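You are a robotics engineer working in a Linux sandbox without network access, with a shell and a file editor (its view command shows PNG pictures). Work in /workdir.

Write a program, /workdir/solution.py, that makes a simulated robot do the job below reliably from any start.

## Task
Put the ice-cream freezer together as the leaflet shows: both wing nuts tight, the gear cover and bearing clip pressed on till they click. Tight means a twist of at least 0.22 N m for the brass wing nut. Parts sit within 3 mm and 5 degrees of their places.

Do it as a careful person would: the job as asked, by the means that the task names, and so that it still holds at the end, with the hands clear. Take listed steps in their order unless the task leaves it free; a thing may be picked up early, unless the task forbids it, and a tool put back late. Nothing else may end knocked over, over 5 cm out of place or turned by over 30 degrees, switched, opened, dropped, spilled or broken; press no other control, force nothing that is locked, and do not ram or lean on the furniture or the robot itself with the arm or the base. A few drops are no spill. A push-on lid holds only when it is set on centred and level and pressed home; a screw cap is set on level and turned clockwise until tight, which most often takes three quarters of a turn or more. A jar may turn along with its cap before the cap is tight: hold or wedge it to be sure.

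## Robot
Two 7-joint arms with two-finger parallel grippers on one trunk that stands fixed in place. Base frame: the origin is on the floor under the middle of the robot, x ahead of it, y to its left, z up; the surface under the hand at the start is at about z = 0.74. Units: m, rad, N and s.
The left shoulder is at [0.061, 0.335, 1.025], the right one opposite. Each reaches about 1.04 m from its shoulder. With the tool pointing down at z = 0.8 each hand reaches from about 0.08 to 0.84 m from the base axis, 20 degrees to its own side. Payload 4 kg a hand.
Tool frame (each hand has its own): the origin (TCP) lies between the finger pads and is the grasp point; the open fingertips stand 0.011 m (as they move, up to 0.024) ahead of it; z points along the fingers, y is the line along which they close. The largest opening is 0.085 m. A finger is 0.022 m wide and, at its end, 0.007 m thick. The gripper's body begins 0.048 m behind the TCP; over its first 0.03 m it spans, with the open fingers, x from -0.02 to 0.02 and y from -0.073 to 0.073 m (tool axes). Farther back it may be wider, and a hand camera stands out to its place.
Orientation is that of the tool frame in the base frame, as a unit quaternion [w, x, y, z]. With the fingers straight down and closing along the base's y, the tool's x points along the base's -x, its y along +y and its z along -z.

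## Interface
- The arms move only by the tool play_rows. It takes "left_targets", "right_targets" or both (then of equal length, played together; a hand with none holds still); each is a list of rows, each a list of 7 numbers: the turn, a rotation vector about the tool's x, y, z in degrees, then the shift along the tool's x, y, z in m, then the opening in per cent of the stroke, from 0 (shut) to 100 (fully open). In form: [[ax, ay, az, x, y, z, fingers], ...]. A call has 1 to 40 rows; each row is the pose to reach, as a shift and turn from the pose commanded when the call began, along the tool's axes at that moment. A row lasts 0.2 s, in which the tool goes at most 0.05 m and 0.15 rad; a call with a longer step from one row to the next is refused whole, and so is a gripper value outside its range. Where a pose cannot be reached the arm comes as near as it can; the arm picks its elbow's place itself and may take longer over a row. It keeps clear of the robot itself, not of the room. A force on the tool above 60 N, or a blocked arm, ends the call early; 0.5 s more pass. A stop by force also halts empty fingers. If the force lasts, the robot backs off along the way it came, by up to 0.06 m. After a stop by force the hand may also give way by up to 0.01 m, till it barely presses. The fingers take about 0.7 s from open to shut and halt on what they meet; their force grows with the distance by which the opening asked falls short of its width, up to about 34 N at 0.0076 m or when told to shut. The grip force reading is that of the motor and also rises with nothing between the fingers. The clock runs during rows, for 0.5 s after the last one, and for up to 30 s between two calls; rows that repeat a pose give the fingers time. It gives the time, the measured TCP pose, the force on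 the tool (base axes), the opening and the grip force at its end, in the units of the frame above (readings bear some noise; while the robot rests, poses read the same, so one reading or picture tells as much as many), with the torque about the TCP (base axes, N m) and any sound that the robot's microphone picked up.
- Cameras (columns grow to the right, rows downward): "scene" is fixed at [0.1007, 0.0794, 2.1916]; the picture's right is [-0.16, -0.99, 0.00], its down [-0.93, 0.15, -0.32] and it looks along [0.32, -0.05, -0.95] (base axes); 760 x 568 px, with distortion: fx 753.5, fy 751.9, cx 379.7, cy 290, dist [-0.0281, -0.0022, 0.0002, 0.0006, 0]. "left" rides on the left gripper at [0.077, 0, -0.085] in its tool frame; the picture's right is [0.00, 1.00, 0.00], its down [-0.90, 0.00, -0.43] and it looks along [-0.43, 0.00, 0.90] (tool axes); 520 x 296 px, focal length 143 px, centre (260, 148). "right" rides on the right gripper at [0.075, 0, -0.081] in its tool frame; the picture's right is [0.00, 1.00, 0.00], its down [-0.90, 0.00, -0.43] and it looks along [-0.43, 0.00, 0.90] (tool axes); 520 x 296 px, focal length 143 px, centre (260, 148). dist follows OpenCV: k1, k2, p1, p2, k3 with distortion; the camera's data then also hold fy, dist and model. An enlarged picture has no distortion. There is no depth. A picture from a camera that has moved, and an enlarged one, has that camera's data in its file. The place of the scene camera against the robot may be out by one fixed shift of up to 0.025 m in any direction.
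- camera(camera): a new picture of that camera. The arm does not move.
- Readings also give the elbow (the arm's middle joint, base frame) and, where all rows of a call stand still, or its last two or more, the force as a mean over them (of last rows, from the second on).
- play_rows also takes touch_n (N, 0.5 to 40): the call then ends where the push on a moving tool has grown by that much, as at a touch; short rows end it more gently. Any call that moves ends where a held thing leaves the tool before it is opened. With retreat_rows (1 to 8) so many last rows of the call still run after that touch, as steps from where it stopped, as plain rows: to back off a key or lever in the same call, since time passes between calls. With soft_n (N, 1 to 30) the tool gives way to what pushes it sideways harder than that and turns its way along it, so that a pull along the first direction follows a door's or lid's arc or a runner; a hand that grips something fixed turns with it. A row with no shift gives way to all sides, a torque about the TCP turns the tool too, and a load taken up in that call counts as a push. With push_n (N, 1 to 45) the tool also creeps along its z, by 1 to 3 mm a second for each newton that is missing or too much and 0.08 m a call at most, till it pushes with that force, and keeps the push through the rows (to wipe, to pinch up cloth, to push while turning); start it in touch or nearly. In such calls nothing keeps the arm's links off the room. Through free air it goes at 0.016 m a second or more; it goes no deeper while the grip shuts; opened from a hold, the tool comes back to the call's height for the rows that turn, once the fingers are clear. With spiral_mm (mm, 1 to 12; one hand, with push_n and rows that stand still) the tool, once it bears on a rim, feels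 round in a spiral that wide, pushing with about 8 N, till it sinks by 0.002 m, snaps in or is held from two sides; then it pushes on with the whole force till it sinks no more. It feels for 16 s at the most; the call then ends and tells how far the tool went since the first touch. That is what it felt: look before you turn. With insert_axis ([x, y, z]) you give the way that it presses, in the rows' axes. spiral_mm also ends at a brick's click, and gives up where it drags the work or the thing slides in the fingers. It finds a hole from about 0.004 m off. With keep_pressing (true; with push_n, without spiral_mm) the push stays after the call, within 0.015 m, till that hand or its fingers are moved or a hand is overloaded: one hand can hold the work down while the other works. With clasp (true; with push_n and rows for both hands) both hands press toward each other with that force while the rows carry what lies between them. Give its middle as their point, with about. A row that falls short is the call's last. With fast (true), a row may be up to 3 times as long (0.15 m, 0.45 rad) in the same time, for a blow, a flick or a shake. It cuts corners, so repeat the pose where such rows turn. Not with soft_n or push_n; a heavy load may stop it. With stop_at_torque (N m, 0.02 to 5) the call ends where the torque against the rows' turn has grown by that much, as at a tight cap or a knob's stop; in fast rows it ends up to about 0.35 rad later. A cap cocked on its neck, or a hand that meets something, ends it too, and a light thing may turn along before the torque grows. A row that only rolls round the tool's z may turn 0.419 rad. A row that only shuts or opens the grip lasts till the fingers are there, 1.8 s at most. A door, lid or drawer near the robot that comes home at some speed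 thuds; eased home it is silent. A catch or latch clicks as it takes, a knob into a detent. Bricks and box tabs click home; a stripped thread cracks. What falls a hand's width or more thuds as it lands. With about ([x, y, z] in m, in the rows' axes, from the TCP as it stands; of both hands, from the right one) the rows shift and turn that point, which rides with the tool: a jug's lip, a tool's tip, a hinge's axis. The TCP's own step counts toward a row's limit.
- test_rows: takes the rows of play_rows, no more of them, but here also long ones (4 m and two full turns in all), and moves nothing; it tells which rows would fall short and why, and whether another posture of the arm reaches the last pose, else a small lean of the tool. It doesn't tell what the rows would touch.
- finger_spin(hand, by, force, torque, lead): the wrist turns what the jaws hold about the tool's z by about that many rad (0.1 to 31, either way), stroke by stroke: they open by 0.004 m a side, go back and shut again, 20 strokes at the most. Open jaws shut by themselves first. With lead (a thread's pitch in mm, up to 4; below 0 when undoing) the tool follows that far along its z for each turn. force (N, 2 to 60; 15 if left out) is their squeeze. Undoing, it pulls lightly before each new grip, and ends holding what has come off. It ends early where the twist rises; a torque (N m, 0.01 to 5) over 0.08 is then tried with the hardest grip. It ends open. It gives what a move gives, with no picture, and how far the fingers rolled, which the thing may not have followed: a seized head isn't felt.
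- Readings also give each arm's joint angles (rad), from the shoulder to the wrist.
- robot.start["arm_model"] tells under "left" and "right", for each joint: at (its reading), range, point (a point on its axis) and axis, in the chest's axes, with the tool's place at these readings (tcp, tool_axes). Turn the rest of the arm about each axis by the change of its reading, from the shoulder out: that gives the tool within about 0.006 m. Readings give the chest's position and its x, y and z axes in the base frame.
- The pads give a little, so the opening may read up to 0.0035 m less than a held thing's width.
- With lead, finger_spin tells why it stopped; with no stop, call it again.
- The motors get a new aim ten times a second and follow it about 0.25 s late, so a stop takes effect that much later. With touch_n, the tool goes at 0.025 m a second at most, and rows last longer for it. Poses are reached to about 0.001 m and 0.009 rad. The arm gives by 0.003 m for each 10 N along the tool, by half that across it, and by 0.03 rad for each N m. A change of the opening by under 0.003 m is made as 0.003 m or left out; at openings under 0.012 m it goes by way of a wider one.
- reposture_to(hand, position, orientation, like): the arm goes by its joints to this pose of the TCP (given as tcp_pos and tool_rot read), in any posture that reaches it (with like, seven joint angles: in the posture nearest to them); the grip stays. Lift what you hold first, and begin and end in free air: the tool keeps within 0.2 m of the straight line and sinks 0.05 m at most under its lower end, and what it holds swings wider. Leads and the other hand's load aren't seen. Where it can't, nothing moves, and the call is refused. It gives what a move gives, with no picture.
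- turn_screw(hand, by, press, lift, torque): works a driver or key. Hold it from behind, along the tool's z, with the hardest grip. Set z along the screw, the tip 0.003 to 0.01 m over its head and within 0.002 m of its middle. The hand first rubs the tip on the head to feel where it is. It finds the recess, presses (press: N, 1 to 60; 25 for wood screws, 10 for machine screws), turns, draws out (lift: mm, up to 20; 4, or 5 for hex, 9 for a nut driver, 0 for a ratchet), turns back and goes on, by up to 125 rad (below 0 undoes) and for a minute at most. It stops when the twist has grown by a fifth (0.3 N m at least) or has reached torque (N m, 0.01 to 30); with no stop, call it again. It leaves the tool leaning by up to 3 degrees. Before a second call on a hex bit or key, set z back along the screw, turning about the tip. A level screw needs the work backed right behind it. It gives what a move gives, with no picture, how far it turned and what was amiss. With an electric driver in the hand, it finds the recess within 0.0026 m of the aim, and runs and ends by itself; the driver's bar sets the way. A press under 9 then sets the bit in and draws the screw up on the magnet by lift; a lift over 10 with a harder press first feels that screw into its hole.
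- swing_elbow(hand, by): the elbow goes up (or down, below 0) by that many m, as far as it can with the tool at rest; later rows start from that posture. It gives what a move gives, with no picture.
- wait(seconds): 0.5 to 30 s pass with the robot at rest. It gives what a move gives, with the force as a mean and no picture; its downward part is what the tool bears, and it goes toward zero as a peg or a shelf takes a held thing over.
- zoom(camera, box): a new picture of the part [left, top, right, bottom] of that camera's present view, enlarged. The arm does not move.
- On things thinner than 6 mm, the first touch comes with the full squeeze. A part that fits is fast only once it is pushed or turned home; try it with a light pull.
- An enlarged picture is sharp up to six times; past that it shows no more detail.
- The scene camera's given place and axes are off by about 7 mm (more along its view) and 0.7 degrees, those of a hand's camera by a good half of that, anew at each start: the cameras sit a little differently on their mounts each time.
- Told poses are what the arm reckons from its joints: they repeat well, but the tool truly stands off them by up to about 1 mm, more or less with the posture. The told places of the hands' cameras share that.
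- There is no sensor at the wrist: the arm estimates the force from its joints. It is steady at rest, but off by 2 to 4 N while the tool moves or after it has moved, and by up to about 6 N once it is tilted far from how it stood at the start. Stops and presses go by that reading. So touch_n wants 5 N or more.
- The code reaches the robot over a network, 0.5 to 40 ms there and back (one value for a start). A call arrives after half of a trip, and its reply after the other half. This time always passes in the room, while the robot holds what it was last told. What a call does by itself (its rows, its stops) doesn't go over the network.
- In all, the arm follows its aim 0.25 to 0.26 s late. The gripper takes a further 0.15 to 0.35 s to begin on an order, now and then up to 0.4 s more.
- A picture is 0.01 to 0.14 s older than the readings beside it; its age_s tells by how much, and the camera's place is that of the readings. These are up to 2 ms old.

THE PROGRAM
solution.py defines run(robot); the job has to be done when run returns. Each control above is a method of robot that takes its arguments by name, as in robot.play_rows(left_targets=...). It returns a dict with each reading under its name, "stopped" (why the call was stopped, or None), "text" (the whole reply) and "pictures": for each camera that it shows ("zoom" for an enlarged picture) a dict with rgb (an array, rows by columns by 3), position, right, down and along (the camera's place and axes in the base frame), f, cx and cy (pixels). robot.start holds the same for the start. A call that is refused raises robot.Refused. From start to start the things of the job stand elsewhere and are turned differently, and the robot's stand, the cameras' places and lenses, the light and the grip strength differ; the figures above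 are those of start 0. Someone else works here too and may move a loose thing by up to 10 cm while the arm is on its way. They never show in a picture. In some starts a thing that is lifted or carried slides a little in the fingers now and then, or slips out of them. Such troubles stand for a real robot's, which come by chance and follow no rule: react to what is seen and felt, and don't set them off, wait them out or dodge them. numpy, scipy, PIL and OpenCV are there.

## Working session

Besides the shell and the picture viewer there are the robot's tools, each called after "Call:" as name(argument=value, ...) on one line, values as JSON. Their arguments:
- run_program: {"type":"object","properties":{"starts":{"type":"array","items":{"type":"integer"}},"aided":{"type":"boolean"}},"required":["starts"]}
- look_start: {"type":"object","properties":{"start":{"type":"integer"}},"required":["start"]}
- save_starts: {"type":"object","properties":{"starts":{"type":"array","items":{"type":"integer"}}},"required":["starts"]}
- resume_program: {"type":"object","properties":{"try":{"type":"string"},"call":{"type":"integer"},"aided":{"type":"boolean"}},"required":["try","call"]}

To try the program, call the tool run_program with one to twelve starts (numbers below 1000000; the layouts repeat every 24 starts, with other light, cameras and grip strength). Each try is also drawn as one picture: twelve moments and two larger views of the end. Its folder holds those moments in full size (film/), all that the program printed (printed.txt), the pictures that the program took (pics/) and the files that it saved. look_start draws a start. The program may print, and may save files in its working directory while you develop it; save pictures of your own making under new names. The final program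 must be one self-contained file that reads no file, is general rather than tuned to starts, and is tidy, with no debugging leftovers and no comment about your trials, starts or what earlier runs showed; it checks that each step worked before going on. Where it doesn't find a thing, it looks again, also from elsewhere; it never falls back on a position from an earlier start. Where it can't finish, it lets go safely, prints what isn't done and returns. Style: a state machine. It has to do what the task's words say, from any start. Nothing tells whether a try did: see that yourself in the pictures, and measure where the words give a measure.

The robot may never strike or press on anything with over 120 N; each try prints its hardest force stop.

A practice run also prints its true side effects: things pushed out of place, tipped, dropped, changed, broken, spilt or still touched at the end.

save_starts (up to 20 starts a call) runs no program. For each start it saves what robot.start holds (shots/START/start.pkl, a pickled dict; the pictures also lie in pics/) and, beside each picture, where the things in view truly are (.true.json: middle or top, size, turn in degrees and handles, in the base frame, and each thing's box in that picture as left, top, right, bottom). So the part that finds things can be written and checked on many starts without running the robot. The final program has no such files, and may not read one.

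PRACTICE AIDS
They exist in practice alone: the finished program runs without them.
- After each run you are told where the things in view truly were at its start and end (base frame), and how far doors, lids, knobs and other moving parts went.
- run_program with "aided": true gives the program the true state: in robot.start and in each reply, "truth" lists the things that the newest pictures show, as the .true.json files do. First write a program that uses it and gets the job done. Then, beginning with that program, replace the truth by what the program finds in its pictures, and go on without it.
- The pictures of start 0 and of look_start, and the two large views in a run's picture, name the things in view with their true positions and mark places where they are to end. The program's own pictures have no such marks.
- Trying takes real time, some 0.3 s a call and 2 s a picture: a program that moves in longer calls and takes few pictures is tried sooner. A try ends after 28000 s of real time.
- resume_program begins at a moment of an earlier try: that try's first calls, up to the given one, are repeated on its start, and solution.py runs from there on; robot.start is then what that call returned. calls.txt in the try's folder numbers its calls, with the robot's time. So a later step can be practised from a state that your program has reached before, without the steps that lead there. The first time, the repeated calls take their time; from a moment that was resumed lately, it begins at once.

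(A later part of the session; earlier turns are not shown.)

```bash
cd /workdir && cat src/a_geometry.py src/b_parts.py
```

```text
"""Assembles the hand-cranked ice-cream freezer, step by step as the leaflet shows.

Every part is a small model made of prisms and tubes. The models are fitted to the pictures of the hand cameras, and
they also serve to choose grasps that are within reach and clear of everything else.
Lengths are in mm and angles in degrees; a pose is a 4 x 4 matrix.
"""
from dataclasses import dataclass, field
from functools import cached_property, lru_cache
from itertools import product

import cv2
import numpy as np
from numpy.linalg import inv, norm
from scipy.spatial import ConvexHull
from scipy.spatial.transform import Rotation

TABLE = 740.0


class Trouble(Exception):
    """Something did not go as planned; the text says what."""


# ---------------------------------------------------------------------------------------------------------- geometry

def rigid(rotation, position):
    matrix = np.eye(4)
    matrix[:3, :3], matrix[:3, 3] = rotation, position
    return matrix


def pose(x=0.0, y=0.0, z=0.0, yaw=0.0, pitch=0.0, roll=0.0):
    return rigid(Rotation.from_euler("ZYX", [yaw, pitch, roll], degrees=True).as_matrix(), (x, y, z))


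def twist(change):
    """The pose made by a shift (first three numbers) and a rotation vector (last three)."""
    return rigid(Rotation.from_rotvec(change[3:], degrees=True).as_matrix(), change[:3])


def turn_of(matrix):
    return Rotation.from_matrix(matrix[:3, :3]).as_rotvec(degrees=True)


def shifted(matrix, x=0.0, y=0.0, z=0.0):
    return rigid(np.eye(3), (x, y, z)) @ matrix


def apply(matrix, points):
    return np.asarray(points, float) @ matrix[:3, :3].T + matrix[:3, 3]


def yaw_of(matrix):
    return np.degrees(np.arctan2(matrix[..., 1, 0], matrix[..., 0, 0]))


def angle_between(a, b):
    return np.degrees(np.arccos(np.clip((a * b).sum(-1) / (norm(a, axis=-1) * norm(b, axis=-1)), -1, 1)))


def wrap(angle, period=360.0):
    return (angle + period / 2) % period - period / 2


def unit(vectors):
    return vectors / (norm(vectors, axis=-1, keepdims=True) + 1e-12)


def along_lines(starts, ends, spacing=1.5, most=30):
    """Points spread along straight lines, with the direction of the line at each."""
    points, tangents = [], []
    for a, b in zip(np.asarray(starts, float), np.asarray(ends, float)):
        count = int(np.clip(norm(b - a) / spacing, 1, most))
        points.append(a + np.outer((np.arange(count) + 1) / (count + 1), b - a))
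        tangents.append(np.tile(unit(b - a), (count, 1)))
    return np.concatenate(points), np.concatenate(tangents)


def along_circle(radius, z):
    angles = np.linspace(0, 2 * np.pi, int(np.clip(4 * radius, 20, 120)), endpoint=False)
    cos, sin = np.cos(angles), np.sin(angles)
    return np.c_[radius * cos, radius * sin, np.full(len(cos), z)], np.c_[-sin, cos, 0 * cos]


def joined(pairs):
    return tuple(np.concatenate(column) for column in zip(*pairs))


def spread(low, high, spacing=5.0):
    return np.linspace(low, high, int(np.ceil(abs(high - low) / spacing)) + 1)


class Prism:
    """A convex outline drawn out from z0 to z1, in the frame `at` of its part."""

    def __init__(self, outline, z0, z1, colour=None, at=np.eye(4), drawn=True):
        outline = np.array(outline, float)
        hull = ConvexHull(outline)
        self.outline, self.z0, self.z1 = outline[hull.vertices], z0, z1
        self.colour, self.at, self.drawn = colour, at, drawn
        self.normals = np.r_[np.c_[hull.equations[:, :2], np.zeros(len(hull.equations))], [[0, 0, 1], [0, 0, -1]]]
        self.offsets = np.r_[-hull.equations[:, 2], z1, -z0]
        self.corners = np.array([(x, y, z) for z in (z0, z1) for x, y in self.outline])

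    @cached_property
    def frame_lines(self):
        low, high = np.split(self.corners, 2)
        return along_lines(np.r_[low, high, low], np.r_[np.roll(low, 1, 0), np.roll(high, 1, 0), high])

    def edges(self, eye):
        return self.frame_lines

    def skin(self):
        rim = np.r_[self.outline, along_lines(self.outline, np.roll(self.outline, 1, 0), 5.0, 99)[0]]
        low, high = self.outline.min(0), self.outline.max(0)
        face = np.array(list(product(spread(low[0], high[0]), spread(low[1], high[1]), (self.z0, self.z1))))
        return np.r_[[(x, y, z) for x, y in rim for z in spread(self.z0, self.z1)], face[self.gap(face) < 1e-6]]

    def gap(self, points):
        return (points @ self.normals.T - self.offsets).max(1)

    def hides(self, points, eye, margin):
        room = self.offsets + margin - points @ self.normals.T
        rate = (eye - points) @ self.normals.T
        rate[np.abs(rate) < 1e-9] = 1e-9
        enters = np.where(rate < 0, room / rate, 0).max(1)
        leaves = np.where(rate > 0, room / rate, 1).min(1)
        return np.maximum(enters, 0) < np.minimum(leaves, 1)


def box(x0, x1, y0, y1, z0, z1, colour=None, **options):
    return Prism(list(product((x0, x1), (y0, y1))), z0, z1, colour, **options)


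class Tube:
    """A cylinder about the z axis of the frame `at`, hollow if it has a bore."""

    def __init__(self, radius, z0, z1, colour=None, bore=0.0, at=np.eye(4), drawn=True):
        self.radius, self.bore, self.z0, self.z1 = radius, bore, z0, z1
        self.colour, self.at, self.drawn = colour, at, drawn

    @cached_property
    def rims(self):
        return joined(along_circle(r, z) for r in (self.radius, self.bore) if r for z in (self.z0, self.z1))

    def edges(self, eye):
        half = np.arccos(min(1.0, self.radius / max(np.hypot(eye[0], eye[1]), 1e-6)))
        angles = np.arctan2(eye[1], eye[0]) + np.array([half, -half])
        feet = np.c_[self.radius * np.cos(angles), self.radius * np.sin(angles), [self.z0] * 2]
        return joined([self.rims, along_lines(feet, feet + (0, 0, self.z1 - self.z0))])

    def skin(self):
        rings = set(product({self.radius, self.bore or self.radius}, spread(self.z0, self.z1)))
        rings |= set(product(spread(self.bore, self.radius), (self.z0, self.z1)))
        return np.array([(r * np.cos(a), r * np.sin(a), z) for r, z in rings
                         for a in np.linspace(0, 2 * np.pi, int(1.3 * r) + 4, endpoint=False)])

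    def gap(self, points):
        r = np.hypot(points[:, 0], points[:, 1])
        inner = self.bore - r if self.bore else -r - self.radius
        return np.max([r - self.radius, inner, self.z0 - points[:, 2], points[:, 2] - self.z1], axis=0)

    def hides(self, points, eye, margin):
        ray = eye - points
        rise = np.where(np.abs(ray[:, 2]) < 1e-9, 1e-9, ray[:, 2])
        ends = (np.array([[self.z0 - margin], [self.z1 + margin]]) - points[:, 2]) / rise
        first, last = np.clip(np.sort(ends, axis=0), 0, 1)
        nearest = np.clip(-(points[:, :2] * ray[:, :2]).sum(1) / ((ray[:, :2] ** 2).sum(1) + 1e-12), first, last)
        least, *outer = (norm(points[:, :2] + ray[:, :2] * t[:, None], axis=1) for t in (nearest, first, last))
        return (last > first) & (least < self.radius + margin) & (np.maximum(*outer) > self.bore - margin)


def circle(radius, z, x=0.0, y=0.0):
    points, tangents = along_circle(radius, z)
    return points + (x, y, 0), tangents


def square(half, z, x=0.0):
    corners = np.array([(x + half, half, z), (x - half, half, z), (x - half, -half, z), (x + half, -half, z)])
    return along_lines(corners, np.roll(corners, 1, 0), 1.0)


class Shape:
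    """Solids, and marks: further edges that show in a picture."""

    def __init__(self, solids, marks=()):
        self.solids, self.marks = solids, list(marks)
        self.into = [inv(solid.at) for solid in solids]

    @cached_property
    def points(self):
        return np.concatenate([apply(solid.at, solid.skin()) for solid in self.solids])

    @cached_property
    def middle(self):
        return (self.points.min(0) + self.points.max(0)) / 2

    @cached_property
    def size(self):
        return norm(self.points - self.middle, axis=1).max()

    def edges(self, eye):
        """The edges that the shape itself does not hide from an eye."""
        pairs = list(self.marks)
        for solid, into in zip(self.solids, self.into):
            if solid.drawn:
                points, tangents = solid.edges(apply(into, eye))
                pairs.append((apply(solid.at, points), tangents @ solid.at[:3, :3].T))
        points, tangents = joined(pairs)
        seen = ~self.hides(points, eye, -0.15)
        return points[seen], tangents[seen]

    def hides(self, points, eye, margin):
        hidden = np.zeros(len(points), bool)
        for solid, into in zip(self.solids, self.into):
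            hidden |= solid.hides(apply(into, points), apply(into, eye), margin)
        return hidden

    def gap(self, points):
        """About the distance of each point from the shape; below zero inside it."""
        return np.min([solid.gap(apply(into, points)) for solid, into in zip(self.solids, self.into)], axis=0)


# ------------------------------------------------------------------------------------------------------------- parts

STUD = 99.1             # the studs' distance from the tub's axis
BEARING = 97.0          # the outer bearing's distance from the frame's axis
HALF_TURN = pose(yaw=180)
ALONG_X = pose(pitch=90)
UPRIGHT_XZ = pose(roll=90)


def both_sides(make):
    return [item for at in (np.eye(4), HALF_TURN) for item in make(at)]


def tub_shape():
    ear = np.array([(90, 16.7, 125), (115.6, 16.7, 125), (115.6, -16.7, 125), (90, -16.7, 125)])
    solids = [Tube(87.8, 0, 125, "wood", 78.1, drawn=False), Tube(80, 0, 12, "wood", drawn=False)]
    solids += both_sides(lambda at: [box(87, 115.6, -16.7, 16.7, 100, 125, "steel", at=at, drawn=False),
                                     Tube(3.9, 125, 175, "steel", at=at @ pose(STUD))])
    marks = [circle(87.8, 125), circle(78.1, 125), circle(53, 22)]
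    return Shape(solids, marks + both_sides(lambda at: [along_lines(apply(at, ear[:3]), apply(at, ear[1:]))]))


def dasher_shape():
    solids = [box(-41, 41, -5, 5, 0, 4.5, "steel"), box(-5, 5, -41, 41, 0, 4.5, "steel"), Tube(6, 4.5, 134, "steel"),
              box(-4, 4, -4, 4, 134, 158.3, "steel"), box(-27, 27, -5.6, 5.6, 85.5, 91.5, "steel")]
    solids += both_sides(lambda at: [box(18, 24, -3, 3, 91.5, 106.8, "steel", at=at)] + [
        box(-1.2, 1.2, 0, 35, -7.5, 7.5, "steel", at=at @ pose(z=z, pitch=25)) for z in (28, 60)])
    return Shape(solids, [square(2.5, 160), square(1.8, 108, 21), square(1.8, 108, -21)])


def frame_shape():
    solids = [box(-114, 114, -14.8, 14.8, 0, 8.3, "blue"), Tube(33, 0, 40, "blue", 30), Tube(33, 0, 8, "blue", drawn=False),
              box(-8, 8, 31, 88, 0, 8.4, "blue")]
    solids += both_sides(lambda at: [box(31, 71.6, -5.8, 5.8, 8.3, 18, "blue", at=at)])
    for y0, y1 in ((38, 48), (88, 106)):
        solids += [box(-11.8, 11.8, y0, y1, 0, 23.6, "blue"), box(5.3, 11.8, y0, y1, 23.6, 36, "blue"),
                   box(-11.8, -5.3, y0, y1, 23.6, 36, "blue")]
    return Shape(solids, [circle(4.55, 8.3, STUD), circle(4.55, 8.3, -STUD), circle(7, 8)])


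def nut_shape():
    wing = [(10.2, 0.9), (21, 12.8), (20.4, 21.4), (14.5, 21.4), (6, 11.3)]
    wings = both_sides(lambda at: [Prism(wing, -1.75, 1.75, "brass", at @ UPRIGHT_XZ)])
    return Shape([Tube(10, 0, 10.2, "brass")] + wings, [circle(8, 12.1), circle(4.4, 12.1)])


def crank_shape():
    return Shape([Tube(8, -17.2, 17.2, "steel", at=ALONG_X), Tube(5, -38, 51.4, "steel", at=ALONG_X),
                  Tube(10, -46, -38, "brass", at=ALONG_X), box(51.4, 56.4, -61, 7, -6.3, 6.3, "steel"),
                  Tube(10.5, 58, 108, "red", at=pose(y=-54.2) @ ALONG_X)])


@dataclass
class Grip:
    """A way to hold a part: the fingertips' middle and the hand's headings, in the part's frame."""
    tips: tuple
    headings: tuple
    width: float
    play: float = 16.0          # how much wider the fingers stand before they close
    lean: float = 30.0
    cost: float = 0.0


@dataclass
class Kind:
    name: str
    shape: Shape
    count: int = 1
    symmetry: int = 1           # how often the part looks the same in a full turn; 0 if it is round
    grips: list = field(default_factory=list)
    rest: np.ndarray = field(default_factory=lambda: np.eye(4))     # how it lies on the table at the start


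ALL_ROUND = tuple(range(0, 360, 15))
ACROSS_Y, ACROSS_X = (0, 180), (90, 270)


def wall_grips(radius, z, width, play):
    return [Grip(tuple(apply(pose(yaw=a), (radius, 0, z))), (a + 90, a - 90), width, play) for a in ALL_ROUND]


TUB = Kind("tub", tub_shape(), symmetry=2, grips=wall_grips(83, 92, 11, 20))
CAN = Kind("cream cylinder", Shape([Tube(46, 0, 125, "steel", 43), Tube(46, 0, 3, "steel", drawn=False)]), symmetry=0,
           grips=wall_grips(44, 99, 3, 18))
DASHER = Kind("dasher", dasher_shape(), symmetry=2, grips=[Grip((0, 0, 112), ALL_ROUND, 12)])
STAND = Kind("drying stand", Shape([box(-50, 50, -35, 35, 0, 10, "wood"), box(-8, 8, -8, 8, 10, 86, "wood"),
                                    box(-36, 36, -5.6, 5.6, 86, 92, "wood")]), symmetry=2)
SCRAPER = Kind("scraper", Shape([Tube(7.5, -18, 0, "white"), box(7, 19.4, -2.9, 2.9, -91.5, 0, "white")],
                                [square(3.3, 0)]), count=2, grips=[Grip((1, 0, -13), ACROSS_Y, 14, 9, lean=15)])
LID = Kind("lid", Shape([Tube(48, 5, 9, "steel"), Tube(13.9, 9, 19, "steel", 6.7), Tube(42, 0, 5, "steel", drawn=False)]),
           symmetry=0, grips=[Grip((0, 0, 10.5), ALL_ROUND, 26, lean=20)])
SPACER = Kind("spacer", Shape([Tube(16, 0, 26, "black", 5.8)]), count=2, symmetry=0,
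              grips=[Grip((0, 0, 6), ALL_ROUND, 30)])
FRAME = Kind("gear frame", frame_shape(),
             grips=[Grip((0, 0, 20), tuple(a + b for a in ACROSS_X for b in range(-45, 46, 15)), 64)])
NUT = Kind("wing nut", nut_shape(), count=2, symmetry=2, grips=[Grip((0, 0, 5), ACROSS_X, 42, 14)])
GEAR = Kind("crown gear", Shape([Tube(26, 0, 5.7, "brass"), Tube(8.9, 5.7, 22, "brass")], [square(4.6, 22)]), symmetry=4,
            grips=[Grip((0, 0, 10.5), ALL_ROUND, 17, 9, lean=20)])
CRANK = Kind("crank", crank_shape(), grips=[Grip((0, 0, -6), ACROSS_Y, 16)], rest=pose(z=9.8, pitch=2, roll=-5.8))
COVER = Kind("gear cover", Shape([Tube(37, 0, 10, "blue"), Tube(33.5, 10, 13, "blue"), Tube(9, 13, 27, "brass")]),
             symmetry=0, grips=[Grip((0, 0, 15), ALL_ROUND, 17)])
CLIP = Kind("bearing clip", Shape([box(-15.8, 15.8, -8.85, 8.85, 12.6, 19.7, "black")] + both_sides(
    lambda at: [box(12.5, 15.8, -8.85, 8.85, 0, 12.6, "black", at=at)])), symmetry=2,
            grips=[Grip((0, 0, 6), ACROSS_X, 32, 14)])

ON_STAND = [at @ pose(31, z=110.4, pitch=4) for at in (np.eye(4), HALF_TURN)]


@dataclass
class Step:
    """One step of the leaflet. Places and spots are in the frame of the part that takes the new one."""
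    kind: Kind
    base: Kind
    places: list                # each place is a list of poses that are all right
    entries: tuple              # the heights above its place at which the part begins to fit into something
    spots: tuple = ()           # where to look at the base; if empty, at the entry of the place
    window: float = 60.0
    press: float = 0.0


def turned(place, yaws):
    return [place @ pose(yaw=a) for a in yaws]


def on_studs(z, yaws):
    return [turned(pose(x, z=z), yaws) for x in (STUD, -STUD)]


STEPS = [
    Step(CAN, TUB, [turned(pose(z=12), ALL_ROUND)], (12,), [(0, 0, 23)], 190),
    Step(DASHER, CAN, [turned(pose(z=3), ACROSS_Y)], (123,), [(0, 0, 125)], 120),
    Step(SCRAPER, DASHER, [[at @ pose(21, z=109.5)] for at in (np.eye(4), HALF_TURN)], (105, 17), [(0, 0, 108)], 80),
    Step(LID, CAN, [turned(pose(z=120), ALL_ROUND)], (34, 5), [(0, 0, 125)], 120),
    Step(SPACER, TUB, on_studs(125, ALL_ROUND), (49,)),
    Step(FRAME, TUB, [[pose(z=151)]], (24,), [(STUD, 0, 175), (-STUD, 0, 175)]),
    Step(NUT, TUB, on_studs(175, ALL_ROUND), (0,)),
    Step(GEAR, DASHER, [turned(pose(z=144), range(0, 360, 90))], (16,), [(0, 0, 160)], 45),
    Step(CRANK, FRAME, [[pose(0, 67, 29, yaw=90, roll=a) for a in (0,)]], (10,), [(0, 60, 36)], 130),
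    Step(COVER, FRAME, [turned(pose(z=34), ALL_ROUND)], (6,), [(0, 0, 40)], 100, press=25),
    Step(CLIP, FRAME, [turned(pose(0, BEARING, 23.4), ACROSS_Y)], (13,), [(0, BEARING, 36)], 60, press=25),
]


class Thing:
    """A part in the room. It rides on its anchor, which is another thing, an arm or nothing."""

    def __init__(self, kind, where, anchor=None):
        self.kind, self.shape, self.anchor, self.local = kind, kind.shape, anchor, None
        self.rest, self.done = kind.rest, False
        self.pose = where

    @property
    def pose(self):
        return self.local if self.anchor is None else self.anchor.pose @ self.local

    @pose.setter
    def pose(self, where):
        self.local = where if self.anchor is None else inv(self.anchor.pose) @ where

    def ride_on(self, anchor):
        where = self.pose
        self.anchor = anchor
        self.pose = where

    @property
    def middle(self):
        return apply(self.pose, self.shape.middle)

    @property
    def points(self):
        return apply(self.pose, self.shape.points)


# -------------------------------------------------------------------------------------------------------------- hand

STROKE = 85.0
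DOWN = pose(roll=180)           # the tool points down, with its camera on the +x side
CAMERA = np.array([77.0, 0.0, -85.0])


def advance(width):
    """How far the fingers have moved ahead on closing to this width."""
    return np.sqrt(57.15 ** 2 - (width / 2 - 6.28) ** 2) - 44.2


@lru_cache(maxsize=None)
def hand_shape(width, closing_to=None, with_camera=False):
    half, tip = width / 2, 11 + advance(width)
    link = [(half + 1, tip - 38), (half + 13, tip - 38), (half + 30, tip - 58), (max(half + 24, 44), -85), (8, -85)]
    end = tip if closing_to is None else 11 + advance(closing_to)
    solids = both_sides(lambda at: [box(-11.3, 11.3, half, half + 7, tip - 38, end, at=at),
                                    Prism(link, -19.5, 19.5, at=at @ pose(yaw=90, roll=90))])
    solids += [box(-28, 28, -40, 40, -85, -64)]
    if with_camera:
        solids += [Tube(48, -330, -85), box(30, 100, -25, 25, -115, -68), box(0, 85, -50, 50, -200, -140)]
    return Shape(solids)


def finger_edges(width):
    """The edges of the finger pads as the hand's own camera sees them, in the tool frame."""
    half, ahead, starts, ends = width / 2, advance(width), [], []
    for side in (1, -1):
        corners = [(12.6, side * (half + y), ahead + z) for y, z in ((0.74, -28.2), (0.74, 5.1), (5.8, 5.1), (5.8, -28.2))]
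        starts += corners + [(-10.5, side * half, ahead - 24), (-7, side * half, ahead + 10.2)]
        ends += corners[1:] + corners[:1] + [(-10.5, side * half, ahead + 7), (7, side * half, ahead + 10.2)]
    return along_lines(starts, ends, 1.0)
```

```bash
cd /workdir && cat src/c_vision.py src/d_arm.py
```

```text
# ------------------------------------------------------------------------------------------------------------ vision

FLAT = (4, 4, 0, 0, 0, 6)       # how far a fit may go in x, y, z and about them: a part that stands on something
COARSE, FINE = (4, 3, 2, 1.4, 1, 0.7, 0.5, 0.35), (1.5, 1, 0.7, 0.5, 0.35, 0.25)


class View:
    """A picture from a hand camera, with the pose and the opening of the hand at that moment."""

    def __init__(self, picture, arm, tool):
        self.rgb, self.focal = picture["rgb"], picture["f"]
        self.centre = np.array([picture["cx"], picture["cy"]]) - 0.5
        self.arm, self.tool, self.width = arm, tool, arm.width

    @cached_property
    def soft(self):
        return cv2.GaussianBlur(16 * np.sqrt(self.rgb.astype(np.float32) + 4), (0, 0), 0.7)

    @property
    def camera(self):
        return self.tool @ self.arm.mount

    def pixels(self, in_camera):
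        return in_camera[..., :2] / np.maximum(in_camera[..., 2:], 1.0) * self.focal + self.centre

    def project(self, points):
        return self.pixels(apply(inv(self.camera), points))

    def shows(self, points, others=()):
        """Which of the points lie in the picture and are hidden neither by the hand nor by the other things."""
        pixels, eye = self.project(points), self.camera[:3, 3]
        seen = (pixels > 3).all(1) & (pixels < np.array(self.rgb.shape[1::-1]) - 4).all(1)
        if not seen.any():
            return seen
        middle = points[seen].mean(0)
        reach, ray = norm(points[seen] - middle, axis=1).max(), unit(eye - middle)
        screens = [(hand_shape(round(self.width)), self.tool, 1.0)]
        screens += [(thing.shape, thing.pose, -0.15) for thing in others
                    if norm(np.cross(thing.middle - middle, ray)) < reach + thing.shape.size]
        for shape, where, margin in screens:
            into = inv(where)
            seen[seen] = ~shape.hides(apply(into, points[seen]), apply(into, eye), margin)
        return seen

    def steps_across(self, pixels, normals, length):
        """The changes of colour met on short lines through the pixels: how far along, and how marked they are."""
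        offsets = np.arange(-length, length + 0.01, 0.5)
        profile = 0
        for aside in (-1.5, 0, 1.5):
            grid = (pixels + aside * normals[:, ::-1] * (-1, 1))[:, None] + normals[:, None] * offsets[:, None]
            profile = profile + cv2.remap(self.soft, grid.astype(np.float32), None, cv2.INTER_CUBIC,
                                          borderMode=cv2.BORDER_REPLICATE) / 3
        slope = norm(profile[:, 2:] - profile[:, :-2], axis=2)
        before, here, after = slope[:, :-2], slope[:, 1:-1], slope[:, 2:]
        where = offsets[2:-2] + 0.25 * (before - after) / np.minimum(before - 2 * here + after, -1e-6)
        weight = np.where((here > before) & (here >= after) & (here > 3), (here / (here + 15)) ** 2, 0)
        best = np.argsort(-weight, axis=1)[:, :6]
        return np.take_along_axis(where, best, 1), np.take_along_axis(weight, best, 1)


def edge_terms(view, where, points, tangents, blur):
    """Compares model edges with a picture, in units of the blur (mm) that is allowed for.

    Gives the steps of colour near each point, their weights, and how the point moves across its edge when the model
    (first six columns) or the camera (last six) is shifted and turned.
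    """
    into = inv(view.camera) @ where
    seen = apply(into, points)
    pixels = view.pixels(seen)
    normals = unit(view.pixels(seen + 0.1 * tangents @ into[:3, :3].T) - pixels)[:, ::-1] * (-1, 1)
    scale = max(0.6, blur * view.focal / np.median(seen[:, 2]))
    offsets, weights = view.steps_across(pixels, normals, max(3.0, 3 * scale))
    pull = np.c_[normals, -(normals * seen[:, :2]).sum(1) / seen[:, 2]] * view.focal / seen[:, 2:]
    local = pull @ into[:3, :3]
    motion = np.c_[local, np.radians(np.cross(points, local)), -pull, -np.radians(np.cross(seen, pull))]
    return offsets / scale, weights, motion / scale


def thing_terms(thing, views, others, blur):
    terms, level = [], thing.pose @ inv(thing.rest)
    for view in views:
        points, tangents = thing.shape.edges(apply(inv(thing.pose), view.camera[:3, 3]))
        seen = view.shows(apply(thing.pose, points), [other for other in others if other is not thing])
        if seen.any():
            terms.append(edge_terms(view, level, apply(thing.rest, points[seen]), tangents[seen] @ thing.rest[:3, :3].T, blur))
    return terms


def solve(terms, freedom, gone):
    """The change that best lays the model edges on the steps of colour, and the share of the edges that find one."""
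    offsets, weights, motion = joined(terms)
    free = np.flatnonzero(freedom)
    motion, stiffness = motion[:, free], 1 / np.asarray(freedom, float)[free] ** 2
    change = np.zeros(len(freedom))
    for _ in range(8):
        claim = weights * np.exp(-0.5 * (offsets - (motion @ change[free])[:, None]) ** 2)
        total = claim.sum(1)
        aim, trust = (claim * offsets).sum(1) / (total + 1e-12), total / (total + 0.1)
        change[free] = np.linalg.solve((motion.T * trust) @ motion + np.diag(stiffness),
                                       motion.T @ (trust * aim) - stiffness * gone[free])
    return change, trust.mean()


def fit(thing, views, others, freedom=FLAT, blurs=FINE):
    """Moves a thing to where the pictures show it. Gives the share of its edges that were found."""
    gone, share = np.zeros(6), 0.0
    for blur in blurs:
        terms = thing_terms(thing, views, others, blur)
        if sum(len(term[0]) for term in terms) < 15:
            return 0.0
        change, share = solve(terms, freedom, gone)
        thing.pose = thing.pose @ inv(thing.rest) @ twist(change) @ thing.rest
        gone += change
    return share


def fit_mount(arm, finger_views, blurs, thing=None, views=()):
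    """Finds how a camera sits on its hand, from the fingers and from a thing seen with the wrist turned."""
    freedom, gone, share = np.r_[np.multiply(FLAT, thing is not None), 8, 8, 8, 0.7, 0.7, 0.7], np.zeros(12), 0.0
    for blur in blurs:
        terms = thing_terms(thing, views, (), blur) if views else []
        for view in finger_views:
            points, tangents = finger_edges(view.width)
            pixels = view.project(apply(view.tool, points))
            seen = (pixels > 3).all(1) & (pixels < np.array(view.rgb.shape[1::-1]) - 4).all(1)
            offsets, weights, motion = edge_terms(view, view.tool, points[seen], tangents[seen], blur)
            terms.append((offsets, weights, motion * np.repeat((0, 1), 6)))
        change, share = solve(terms, freedom, gone)
        arm.mount = arm.mount @ twist(change[6:])
        if thing is not None:
            thing.pose = thing.pose @ twist(change[:6])
        gone += change
    return share


# -------------------------------------------------------------------------------------------------------------- arms

UPPER_ARM, FOREARM, WRIST_TO_TCP = 420.8, 314.3, 309.5
REACH = 722.0                   # from the shoulder to the wrist, with a little in hand
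WRIST_TURN, WRIST_BEND = 150.0, 112.0
ROW_SHIFT, ROW_TURN, MOST_ROWS = 45.0, 7.5, 40
PICTURE = np.array([520, 296])


def picture_axes(picture):
    return Rotation.from_matrix(np.c_[picture["right"], picture["down"], picture["along"]]).as_matrix()


class Arm:
    def __init__(self, robot, side):
        self.robot, self.side = robot, side
        self.sign = 1 if side == "left" else -1
        self.shoulder = np.array([60.0, 335.0 * self.sign, 1025.0])
        self.read(robot.start)
        self.opening = STROKE
        self.told_mount = self.pose[:3, :3].T @ picture_axes(robot.start["pictures"][side])
        self.mount = rigid(self.told_mount, CAMERA)
        self.load = None

    def read(self, reply):
        w, x, y, z = reply[self.side + "_tool_rot"]
        self.pose = rigid(Rotation.from_quat([x, y, z, w]).as_matrix(), 1000 * np.array(reply[self.side + "_tcp_pos"]))
        self.width = 1000 * reply[self.side + "_grip_width"]
        self.force = np.array(reply[self.side + "_ft_force"])
        self.torque = np.array(reply[self.side + "_ft_torque"])
        self.stopped, self.text = reply["stopped"], reply["text"]

    # reach

    def to_wrist(self, poses):
        return poses[..., :3, 3] - WRIST_TO_TCP * poses[..., :3, 2] - self.shoulder

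    def bearing(self, poses):
        wrist = self.to_wrist(poses)
        return np.degrees(np.arctan2(wrist[..., 1], wrist[..., 0]))

    def stretch(self, poses):
        return norm(self.to_wrist(poses), axis=-1)

    def strain(self, poses):
        """How awkward the poses are for this arm; infinite where it cannot take them."""
        wrist, length = self.to_wrist(poses), self.stretch(poses)
        cosine = (FOREARM ** 2 + length ** 2 - UPPER_ARM ** 2) / (2 * FOREARM * length)
        rise = np.arcsin(wrist[..., 2] / length) - np.arccos(np.clip(cosine, -1, 1))
        bearing = self.bearing(poses)
        forearm = np.stack([np.cos(rise) * np.cos(np.radians(bearing)), np.cos(rise) * np.sin(np.radians(bearing)),
                            np.sin(rise)], axis=-1)
        bend, turn = angle_between(forearm, poses[..., :3, 2]), np.abs(wrap(yaw_of(poses) - bearing))
        possible = (length <= REACH) & (length > 340) & (bend < WRIST_BEND) & (bend > 25) & (turn < WRIST_TURN)
        return np.where(possible, (np.maximum(length - 690, 0) / 20) ** 2 + (turn / 120) ** 4, np.inf)

    def within_reach(self, target):
        """The pose, leaned toward the shoulder as far as it takes to reach it."""
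        axis = unit(np.cross(target[:3, 3] - self.shoulder, (0, 0, 1)))
        for lean in np.arange(0, 50, 0.5):
            leaned = rigid(Rotation.from_rotvec(lean * axis, degrees=True).as_matrix() @ target[:3, :3], target[:3, 3])
            if self.stretch(leaned) <= REACH + 3:
                break
        return leaned

    # motion

    def coordinates(self, target):
        """Position, heading, pitch and roll, with the heading counted so that the wrist never passes its stop."""
        heading, pitch, roll = Rotation.from_matrix((target @ DOWN)[:3, :3]).as_euler("ZYX", degrees=True)
        bearing = self.bearing(target)
        return np.r_[target[:3, 3], bearing + wrap(heading - bearing), pitch, roll]

    def line(self, start, goal, step):
        """Poses on a straight line that starts and ends gently."""
        a, b = self.coordinates(start), self.coordinates(goal)
        count = int(1.5 * max(norm((b - a)[:3]) / step, norm((b - a)[3:]) / ROW_TURN)) + 1
        shares = np.arange(1, count + 1) / count
        return [self.within_reach(pose(*(a + (b - a) * s * s * (3 - 2 * s))) @ DOWN) for s in shares]

    def play(self, poses, **options):
        """Plays the poses as rows, with further rows wherever a step would be too long."""
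        path, last = [], self.pose
        for target in poses:
            step = inv(last) @ target
            change = np.r_[step[:3, 3], turn_of(step)]
            count = int(max(norm(change[:3]) / (ROW_SHIFT + 3), norm(change[3:]) / (ROW_TURN + 0.7))) + 1
            path += [last @ twist(change * (i + 1) / count) for i in range(count)]
            last = target
        while path:
            now, path, rows = path[:MOST_ROWS], path[MOST_ROWS:], []
            for target in now:
                step = inv(self.pose) @ target
                rows.append([*map(float, turn_of(step)), *map(float, step[:3, 3] / 1000), 100 * self.opening / STROKE])
            self.read(self.robot.play_rows(**{self.side + "_targets": rows}, **options))
            if self.stopped:
                return

    def move(self, *goals, step=ROW_SHIFT, opening=None, **options):
        if opening is not None:
            self.opening = float(np.clip(opening, 0, STROKE))
        path = []
        for start, goal in zip((self.pose,) + goals, goals):
            path += self.line(start, goal, step)
        self.play(path + path[-1:], **options)

    def glide(self, goal, step, **options):
        """Goes straight and at an even, low speed."""
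        change = inv(self.pose) @ goal
        change = np.r_[change[:3, 3], turn_of(change)]
        count = int(max(norm(change[:3]), norm(change[3:])) / step) + 1
        self.play([self.pose @ twist(change * (i + 1) / count) for i in range(count)], **options)

    def set_fingers(self, opening):
        self.opening = float(np.clip(opening, 0, STROKE))
        self.play([self.pose] * 2)

    # camera

    def look(self, point=None, size=None):
        """A picture; if a point is given, enlarged so that it spans `size` there."""
        if point is None:
            return self.view_of(self.robot.camera(camera=self.side)["pictures"][self.side])
        x, y, depth = apply(inv(self.pose @ self.mount), point)
        depth = max(depth, 30.0)
        half = PICTURE / PICTURE[1] * np.clip(143 * size / 2 / depth, 25, PICTURE[1] / 2)
        middle = np.clip(PICTURE / 2 + 143 * np.array([x, y]) / depth, half, PICTURE - half)
        corners = [int(round(value)) for value in (*(middle - half), *(middle + half))]
        return self.view_of(self.robot.zoom(camera=self.side, box=corners)["pictures"]["zoom"])

    def view_of(self, picture):
        return View(picture, self, rigid(picture_axes(picture) @ self.told_mount.T, self.pose[:3, 3]))

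    def over(self, point, turned_like, z):
        """The pose at height z, turned like the given one, that has the camera straight above the point."""
        target = rigid(turned_like[:3, :3], (*point[:2], z))
        for _ in range(3):
            camera = (self.within_reach(target) @ self.mount)[:3, 3]
            target = shifted(target, *(point[:2] - camera[:2]))
        return target
```

```bash
cd /workdir && cat src/f_plan.py src/g_job.py
```

```text
# ---------------------------------------------------------------------------------------------------------- planning

@dataclass
class Plan:
    arm: Arm
    grip: Grip
    hold: np.ndarray            # the tool's pose in the part's frame
    place: np.ndarray = None    # where the part goes
    cost: float = 0.0


def ways_to_hold(kind):
    """Every grip with every heading and lean: the grips, the tool's poses in the part's frame, and their costs."""
    ways = [(grip, pose(*grip.tips, yaw=heading) @ pose(z=11 * np.sin(np.radians(abs(lean))), pitch=lean) @ DOWN
             @ pose(z=-11 - advance(grip.width)), grip.cost + abs(lean) / (10 if lean < 0 else 5))
            for grip in kind.grips for heading in grip.headings for lean in range(-35, 36, 5) if abs(lean) <= grip.lean]
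    grips, holds, costs = zip(*ways)
    return grips, np.array(holds), np.array(costs)


class Room:
    """The things as a cloud of points, to tell how much room a hand has among them."""

    def __init__(self, things, exact):
        clouds = [thing.points for thing in things]
        self.points = np.concatenate(clouds)
        self.slack = np.concatenate([np.full(len(cloud), 0.0 if thing in exact else 4.0)
                                     for thing, cloud in zip(things, clouds)])
        self.loose = self.slack > 0

    def cost(self, tool, grip):
        """For the hand coming straight down to this pose: infinite if it touches, small if it has room to spare."""
        hand = hand_shape(grip.width + grip.play, grip.width, True)
        if apply(tool, hand.points)[:, 2].min() < TABLE + 1:
            return np.inf
        near = norm(self.points[:, :2] - tool[:2, 3], axis=1) < 130 + 250 * norm(tool[:2, 2])
        points, slack, loose, least = self.points[near], self.slack[near], self.loose[near], 12.0
        for rise in (0, 10, 22, 36, 55, 80):
            above = points[:, 2] > tool[2, 3] + rise - 45
            gaps = hand.gap(apply(inv(shifted(tool, z=rise)), points[above])) - slack[above]
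            if gaps.min(initial=1) < 0.5:
                return np.inf
            least = gaps[loose[above]].min(initial=least)
        return (12 - least) / 6


def raised(poses, height):
    return pose(z=height) @ poses


def plan_move(part, places, entry, arms, things):
    """The best way for one hand to take the part and bring it to one of the places, or None."""
    grips, holds, costs = ways_to_hold(part.kind)
    picks, puts = part.pose @ holds, np.array(places)[None] @ holds[:, None]
    lift = 25.0
    totals = np.array([(costs + arm.strain(picks) / 2 + arm.strain(raised(picks, lift)) / 2)[:, None]
                       + arm.strain(puts) / 2 + arm.strain(raised(puts, entry + 6)) for arm in arms])
    fixed = [thing for thing in things if thing.done or thing is part.anchor]
    pick_room = Room(things, fixed + [part] if part.anchor else [part])
    put_room = Room([thing for thing in things if thing is not part], fixed)
    pick_cost = lru_cache(None)(lambda way: pick_room.cost(picks[way], grips[way]))
    best, tried = None, 0
    for index in np.argsort(totals, axis=None):
        arm, way, place = np.unravel_index(index, totals.shape)
        cost = totals[arm, way, place]
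        if cost >= (best.cost if best else np.inf) or tried > 300:
            break
        cost += pick_cost(way)
        if cost < (best.cost if best else np.inf):
            cost, tried = cost + put_room.cost(puts[way, place], grips[way]), tried + 1
            if cost < (best.cost if best else np.inf):
                best = Plan(arms[arm], grips[way], holds[way], places[place], cost)
    return best


def plan_relocation(part, arms, things, suits):
    """A way to put the part down at a free spot near the robot which `suits` accepts, or None."""
    cloud = np.concatenate([thing.points for thing in things if thing is not part])[::3]
    level = part.pose @ inv(part.rest)
    radius = norm(part.points[:, :2] - level[:2, 3], axis=1).max()
    spots = []
    for x, y in product(range(430, 700, 30), range(-420, 421, 30)):
        distance = norm(cloud[:, :2] - (x, y), axis=1)
        free = min(distance.min() - radius, distance[cloud[:, 2] > TABLE + 60].min() - 70)
        if free > 15 and x - radius > 385:
            spots.append((abs(y) + x - 3 * min(free, 50), x, y))
    home, plan = part.pose, None
    for _, x, y in sorted(spots)[:25]:
        places = [pose(x, y, TABLE, yaw=a) @ part.rest for a in ALL_ROUND]
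        plan = plan_move(part, places, 20, arms, things)
        if plan:
            part.pose = plan.place
            plan = plan if suits() else None
            part.pose = home
        if plan:
            break
    return plan


# ----------------------------------------------------------------------------------------------------------- the job

TOUCH = 7.0
IN_HAND = (3, 3, 3, 4, 4, 4)


class Job:
    """The state machine. Each state is a method that does one thing, checks it, and returns the next state."""

    def __init__(self, robot):
        self.robot = robot
        self.arms = [Arm(robot, "left"), Arm(robot, "right")]
        self.things = []
        self.todo = [(step, place) for step in STEPS for place in step.places]
        self.arm = self.part = self.plan = None
        self.relocating = False

    def run(self):
        state = self.wake
        while state:
            state = state()

    # what the states share

    def find(self, kind):
        return next(thing for thing in self.things if thing.kind is kind)

    @property
    def step(self):
        return self.todo[0][0]

    @property
    def base(self):
        return self.find(self.step.base)

    def safe_height(self, arm, tool):
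        """The height at which the tool, turned like this, and its load pass over everything."""
        top = max([TABLE + 175] + [thing.points[:, 2].max() for thing in self.things if thing is not arm.load])
        hang = 25.0 if arm.load is None else -(apply(arm.load.local, arm.load.shape.points) @ tool[2, :3]).min()
        return top + 20 + max(hang, 25.0)

    def travel(self, arm, goal, opening=None):
        """Goes up, across and down, with the other arm out of the way."""
        for other in self.arms:
            if other is not arm:
                self.park(other)
        self.go(arm, goal, opening)

    def go(self, arm, goal, opening=None):
        height = max(self.safe_height(arm, arm.pose), self.safe_height(arm, goal))
        corners = [shifted(end, z=height - end[2, 3]) for end in (arm.pose, goal) if end[2, 3] < height - 1]
        arm.move(*corners, goal, opening=opening)
        self.check_move(arm)

    def check_move(self, arm):
        if arm.stopped:
            raise Trouble(f"the {arm.side} arm was stopped: {arm.stopped}")

    def park(self, arm):
        if arm.sign * arm.pose[1, 3] < 400 or arm.pose[0, 3] > 450:
            self.go(arm, pose(400, 450 * arm.sign, 1080, yaw=0) @ DOWN)

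    def seat(self):
        """The tool's pose with the held part in its place."""
        return self.place_in_room() @ inv(self.part.local)

    def place_in_room(self):
        return self.plan.place if self.relocating else self.base.pose @ self.place

    def lower(self, goal, height, step):
        """Lowers the tool to that height above the goal, unless it meets something. Gives the height left."""
        for _ in range(4):
            before = self.arm.pose[2, 3]
            self.arm.glide(shifted(goal, z=height), step, touch_n=TOUCH)
            if not self.arm.stopped or before - self.arm.pose[2, 3] < 1.5:
                break
        return self.arm.pose[2, 3] - goal[2, 3]

    # states

    def wake(self):
        for arm in self.arms:
            self.park(arm)
        for arm in self.arms:
            self.finger_views[arm] = [arm.look(apply(arm.pose, (0, 0, -5)), 100)]
        return self.survey

    def choose(self):
        if not self.todo:
            return self.finish
        step, places = self.todo[0]
        targets = [self.base.pose @ place for place in places]
        loose = [thing for thing in self.things if thing.kind is step.kind and not thing.done]
        direct = lambda part: plan_move(part, targets, step.entries[0], self.arms, self.things)
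        plans = [(plan, part) for part in loose for plan in [direct(part)] if plan]
        self.relocating = not plans
        if self.relocating:
            plans = [(plan, part) for part in loose
                     for plan in [plan_relocation(part, self.arms, self.things, lambda: direct(part))] if plan]
        if not plans:
            raise Trouble(f"there is no way to take the {step.kind.name}")
        self.plan, self.part = min(plans, key=lambda pair: pair[0].cost)
        self.arm, self.place = self.plan.arm, inv(self.base.pose) @ self.plan.place
        return self.approach

    def approach(self):
        arm, part, grip = self.arm, self.part, self.plan.grip
        pick = part.pose @ self.plan.hold
        rise = max(30.0, part.points[:, 2].max() + 40 - pick[2, 3])
        self.travel(arm, shifted(pick, z=rise), grip.width + grip.play)
        view = arm.look(part.middle, 2.4 * part.shape.size)
        fit(part, [view], self.things, FLAT, COARSE)
        return self.grasp

    def grasp(self):
        arm, part, grip = self.arm, self.part, self.plan.grip
        pick = part.pose @ self.plan.hold
        arm.move(shifted(pick, z=arm.pose[2, 3] - pick[2, 3] - 8))
        self.lower(pick, 8, 5)
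        self.lower(pick, 0, 3)
        arm.set_fingers(0)
        fit(part, [arm.look(part.middle, 2.2 * part.shape.size)], self.things, FLAT, FINE)
        part.ride_on(arm)
        arm.load = part
        return self.carry

    def carry(self):
        arm, step = self.arm, self.step
        upright = pose(*self.part.pose[:3, 3], yaw=yaw_of(self.part.pose)) @ inv(self.part.local) \
            if step.kind is SCRAPER else arm.pose
        arm.move(shifted(upright, z=2), shifted(upright, z=25), step=10)
        self.check_move(arm)
        if self.relocating:
            return self.set_down
        seat = self.seat()
        views = []
        for spot in step.spots or [(*self.place[:2, 3], 175)]:
            point = apply(self.base.pose, spot)
            self.travel(arm, arm.over(point, seat, self.safe_height(arm, seat)))
            views.append(arm.look(point, step.window))
        freedom = (4, 4, 0, 0, 0, 4 if step.spots else 0)
        fit(self.base, views, self.things, freedom, FINE)
        return self.insert

    def insert(self):
        arm, step, part = self.arm, self.step, self.part
        self.travel(arm, shifted(self.seat(), z=step.entries[0] + 16))
        view = arm.look(part.middle, 2.2 * part.shape.size)
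        held = part.local
        fit(part, [view], self.things, IN_HAND, FINE)
        part.local = held
        fit(part, [view], self.things, (1, 1, 0, 0, 0, 2), FINE)
        seat = self.seat()
        for entry in step.entries:
            self.lower(seat, entry + 9, 5)
            self.lower(seat, entry + 4, 2.5)
            if self.lower(seat, entry - 4, 1.5) > entry - 2.5 and entry > 3:
                arm.play([arm.pose] * 3, push_n=10, spiral_mm=4, insert_axis=list(map(float, -arm.pose[2, :3])))
        if arm.pose[2, 3] - seat[2, 3] > 5:
            self.lower(seat, 4, 5)
        self.lower(seat, -8, 1.5)
        if step.press:
            arm.play([arm.pose] * 15, push_n=step.press, insert_axis=list(map(float, -arm.pose[2, :3])))
        return self.tighten if step.kind is NUT else self.release

    def set_down(self):
        seat = self.seat()
        self.travel(self.arm, shifted(seat, z=15))
        self.lower(seat, 4, 4)
        self.lower(seat, -3, 1.5)
        return self.release

    def tighten(self):
        arm = self.arm
        for _ in range(3):
            arm.read(self.robot.finger_spin(hand=arm.side, by=31, force=20, torque=0.3, lead=1.25))
            arm.opening = min(arm.width, STROKE)
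            if arm.stopped:
                break
        return self.release

    def release(self):
        arm, part, grip = self.arm, self.part, self.plan.grip
        part.ride_on(None if self.relocating else self.base)
        arm.load = None
        arm.set_fingers(grip.width + grip.play)
        arm.move(shifted(arm.pose, z=max(40.0, part.points[:, 2].max() + 40 - arm.pose[2, 3])), step=20)
        self.check_move(arm)
        return self.choose if self.relocating else self.check

    def check(self):
        arm, part = self.arm, self.part
        part.pose = self.place_in_room()
        views = [arm.look(part.middle, 2.4 * part.shape.size)]
        self.travel(arm, arm.over(part.middle, arm.pose, self.safe_height(arm, arm.pose) + 10))
        views.append(arm.look(part.middle, 2.4 * part.shape.size))
        fit(part, views, self.things, (4, 4, 4, 0, 0, 8), COARSE)
        part.done = True
        self.todo.pop(0)
        return self.choose

    def finish(self):
        for arm in self.arms:
            self.park(arm)


def run(robot):
    Job(robot).run()
```

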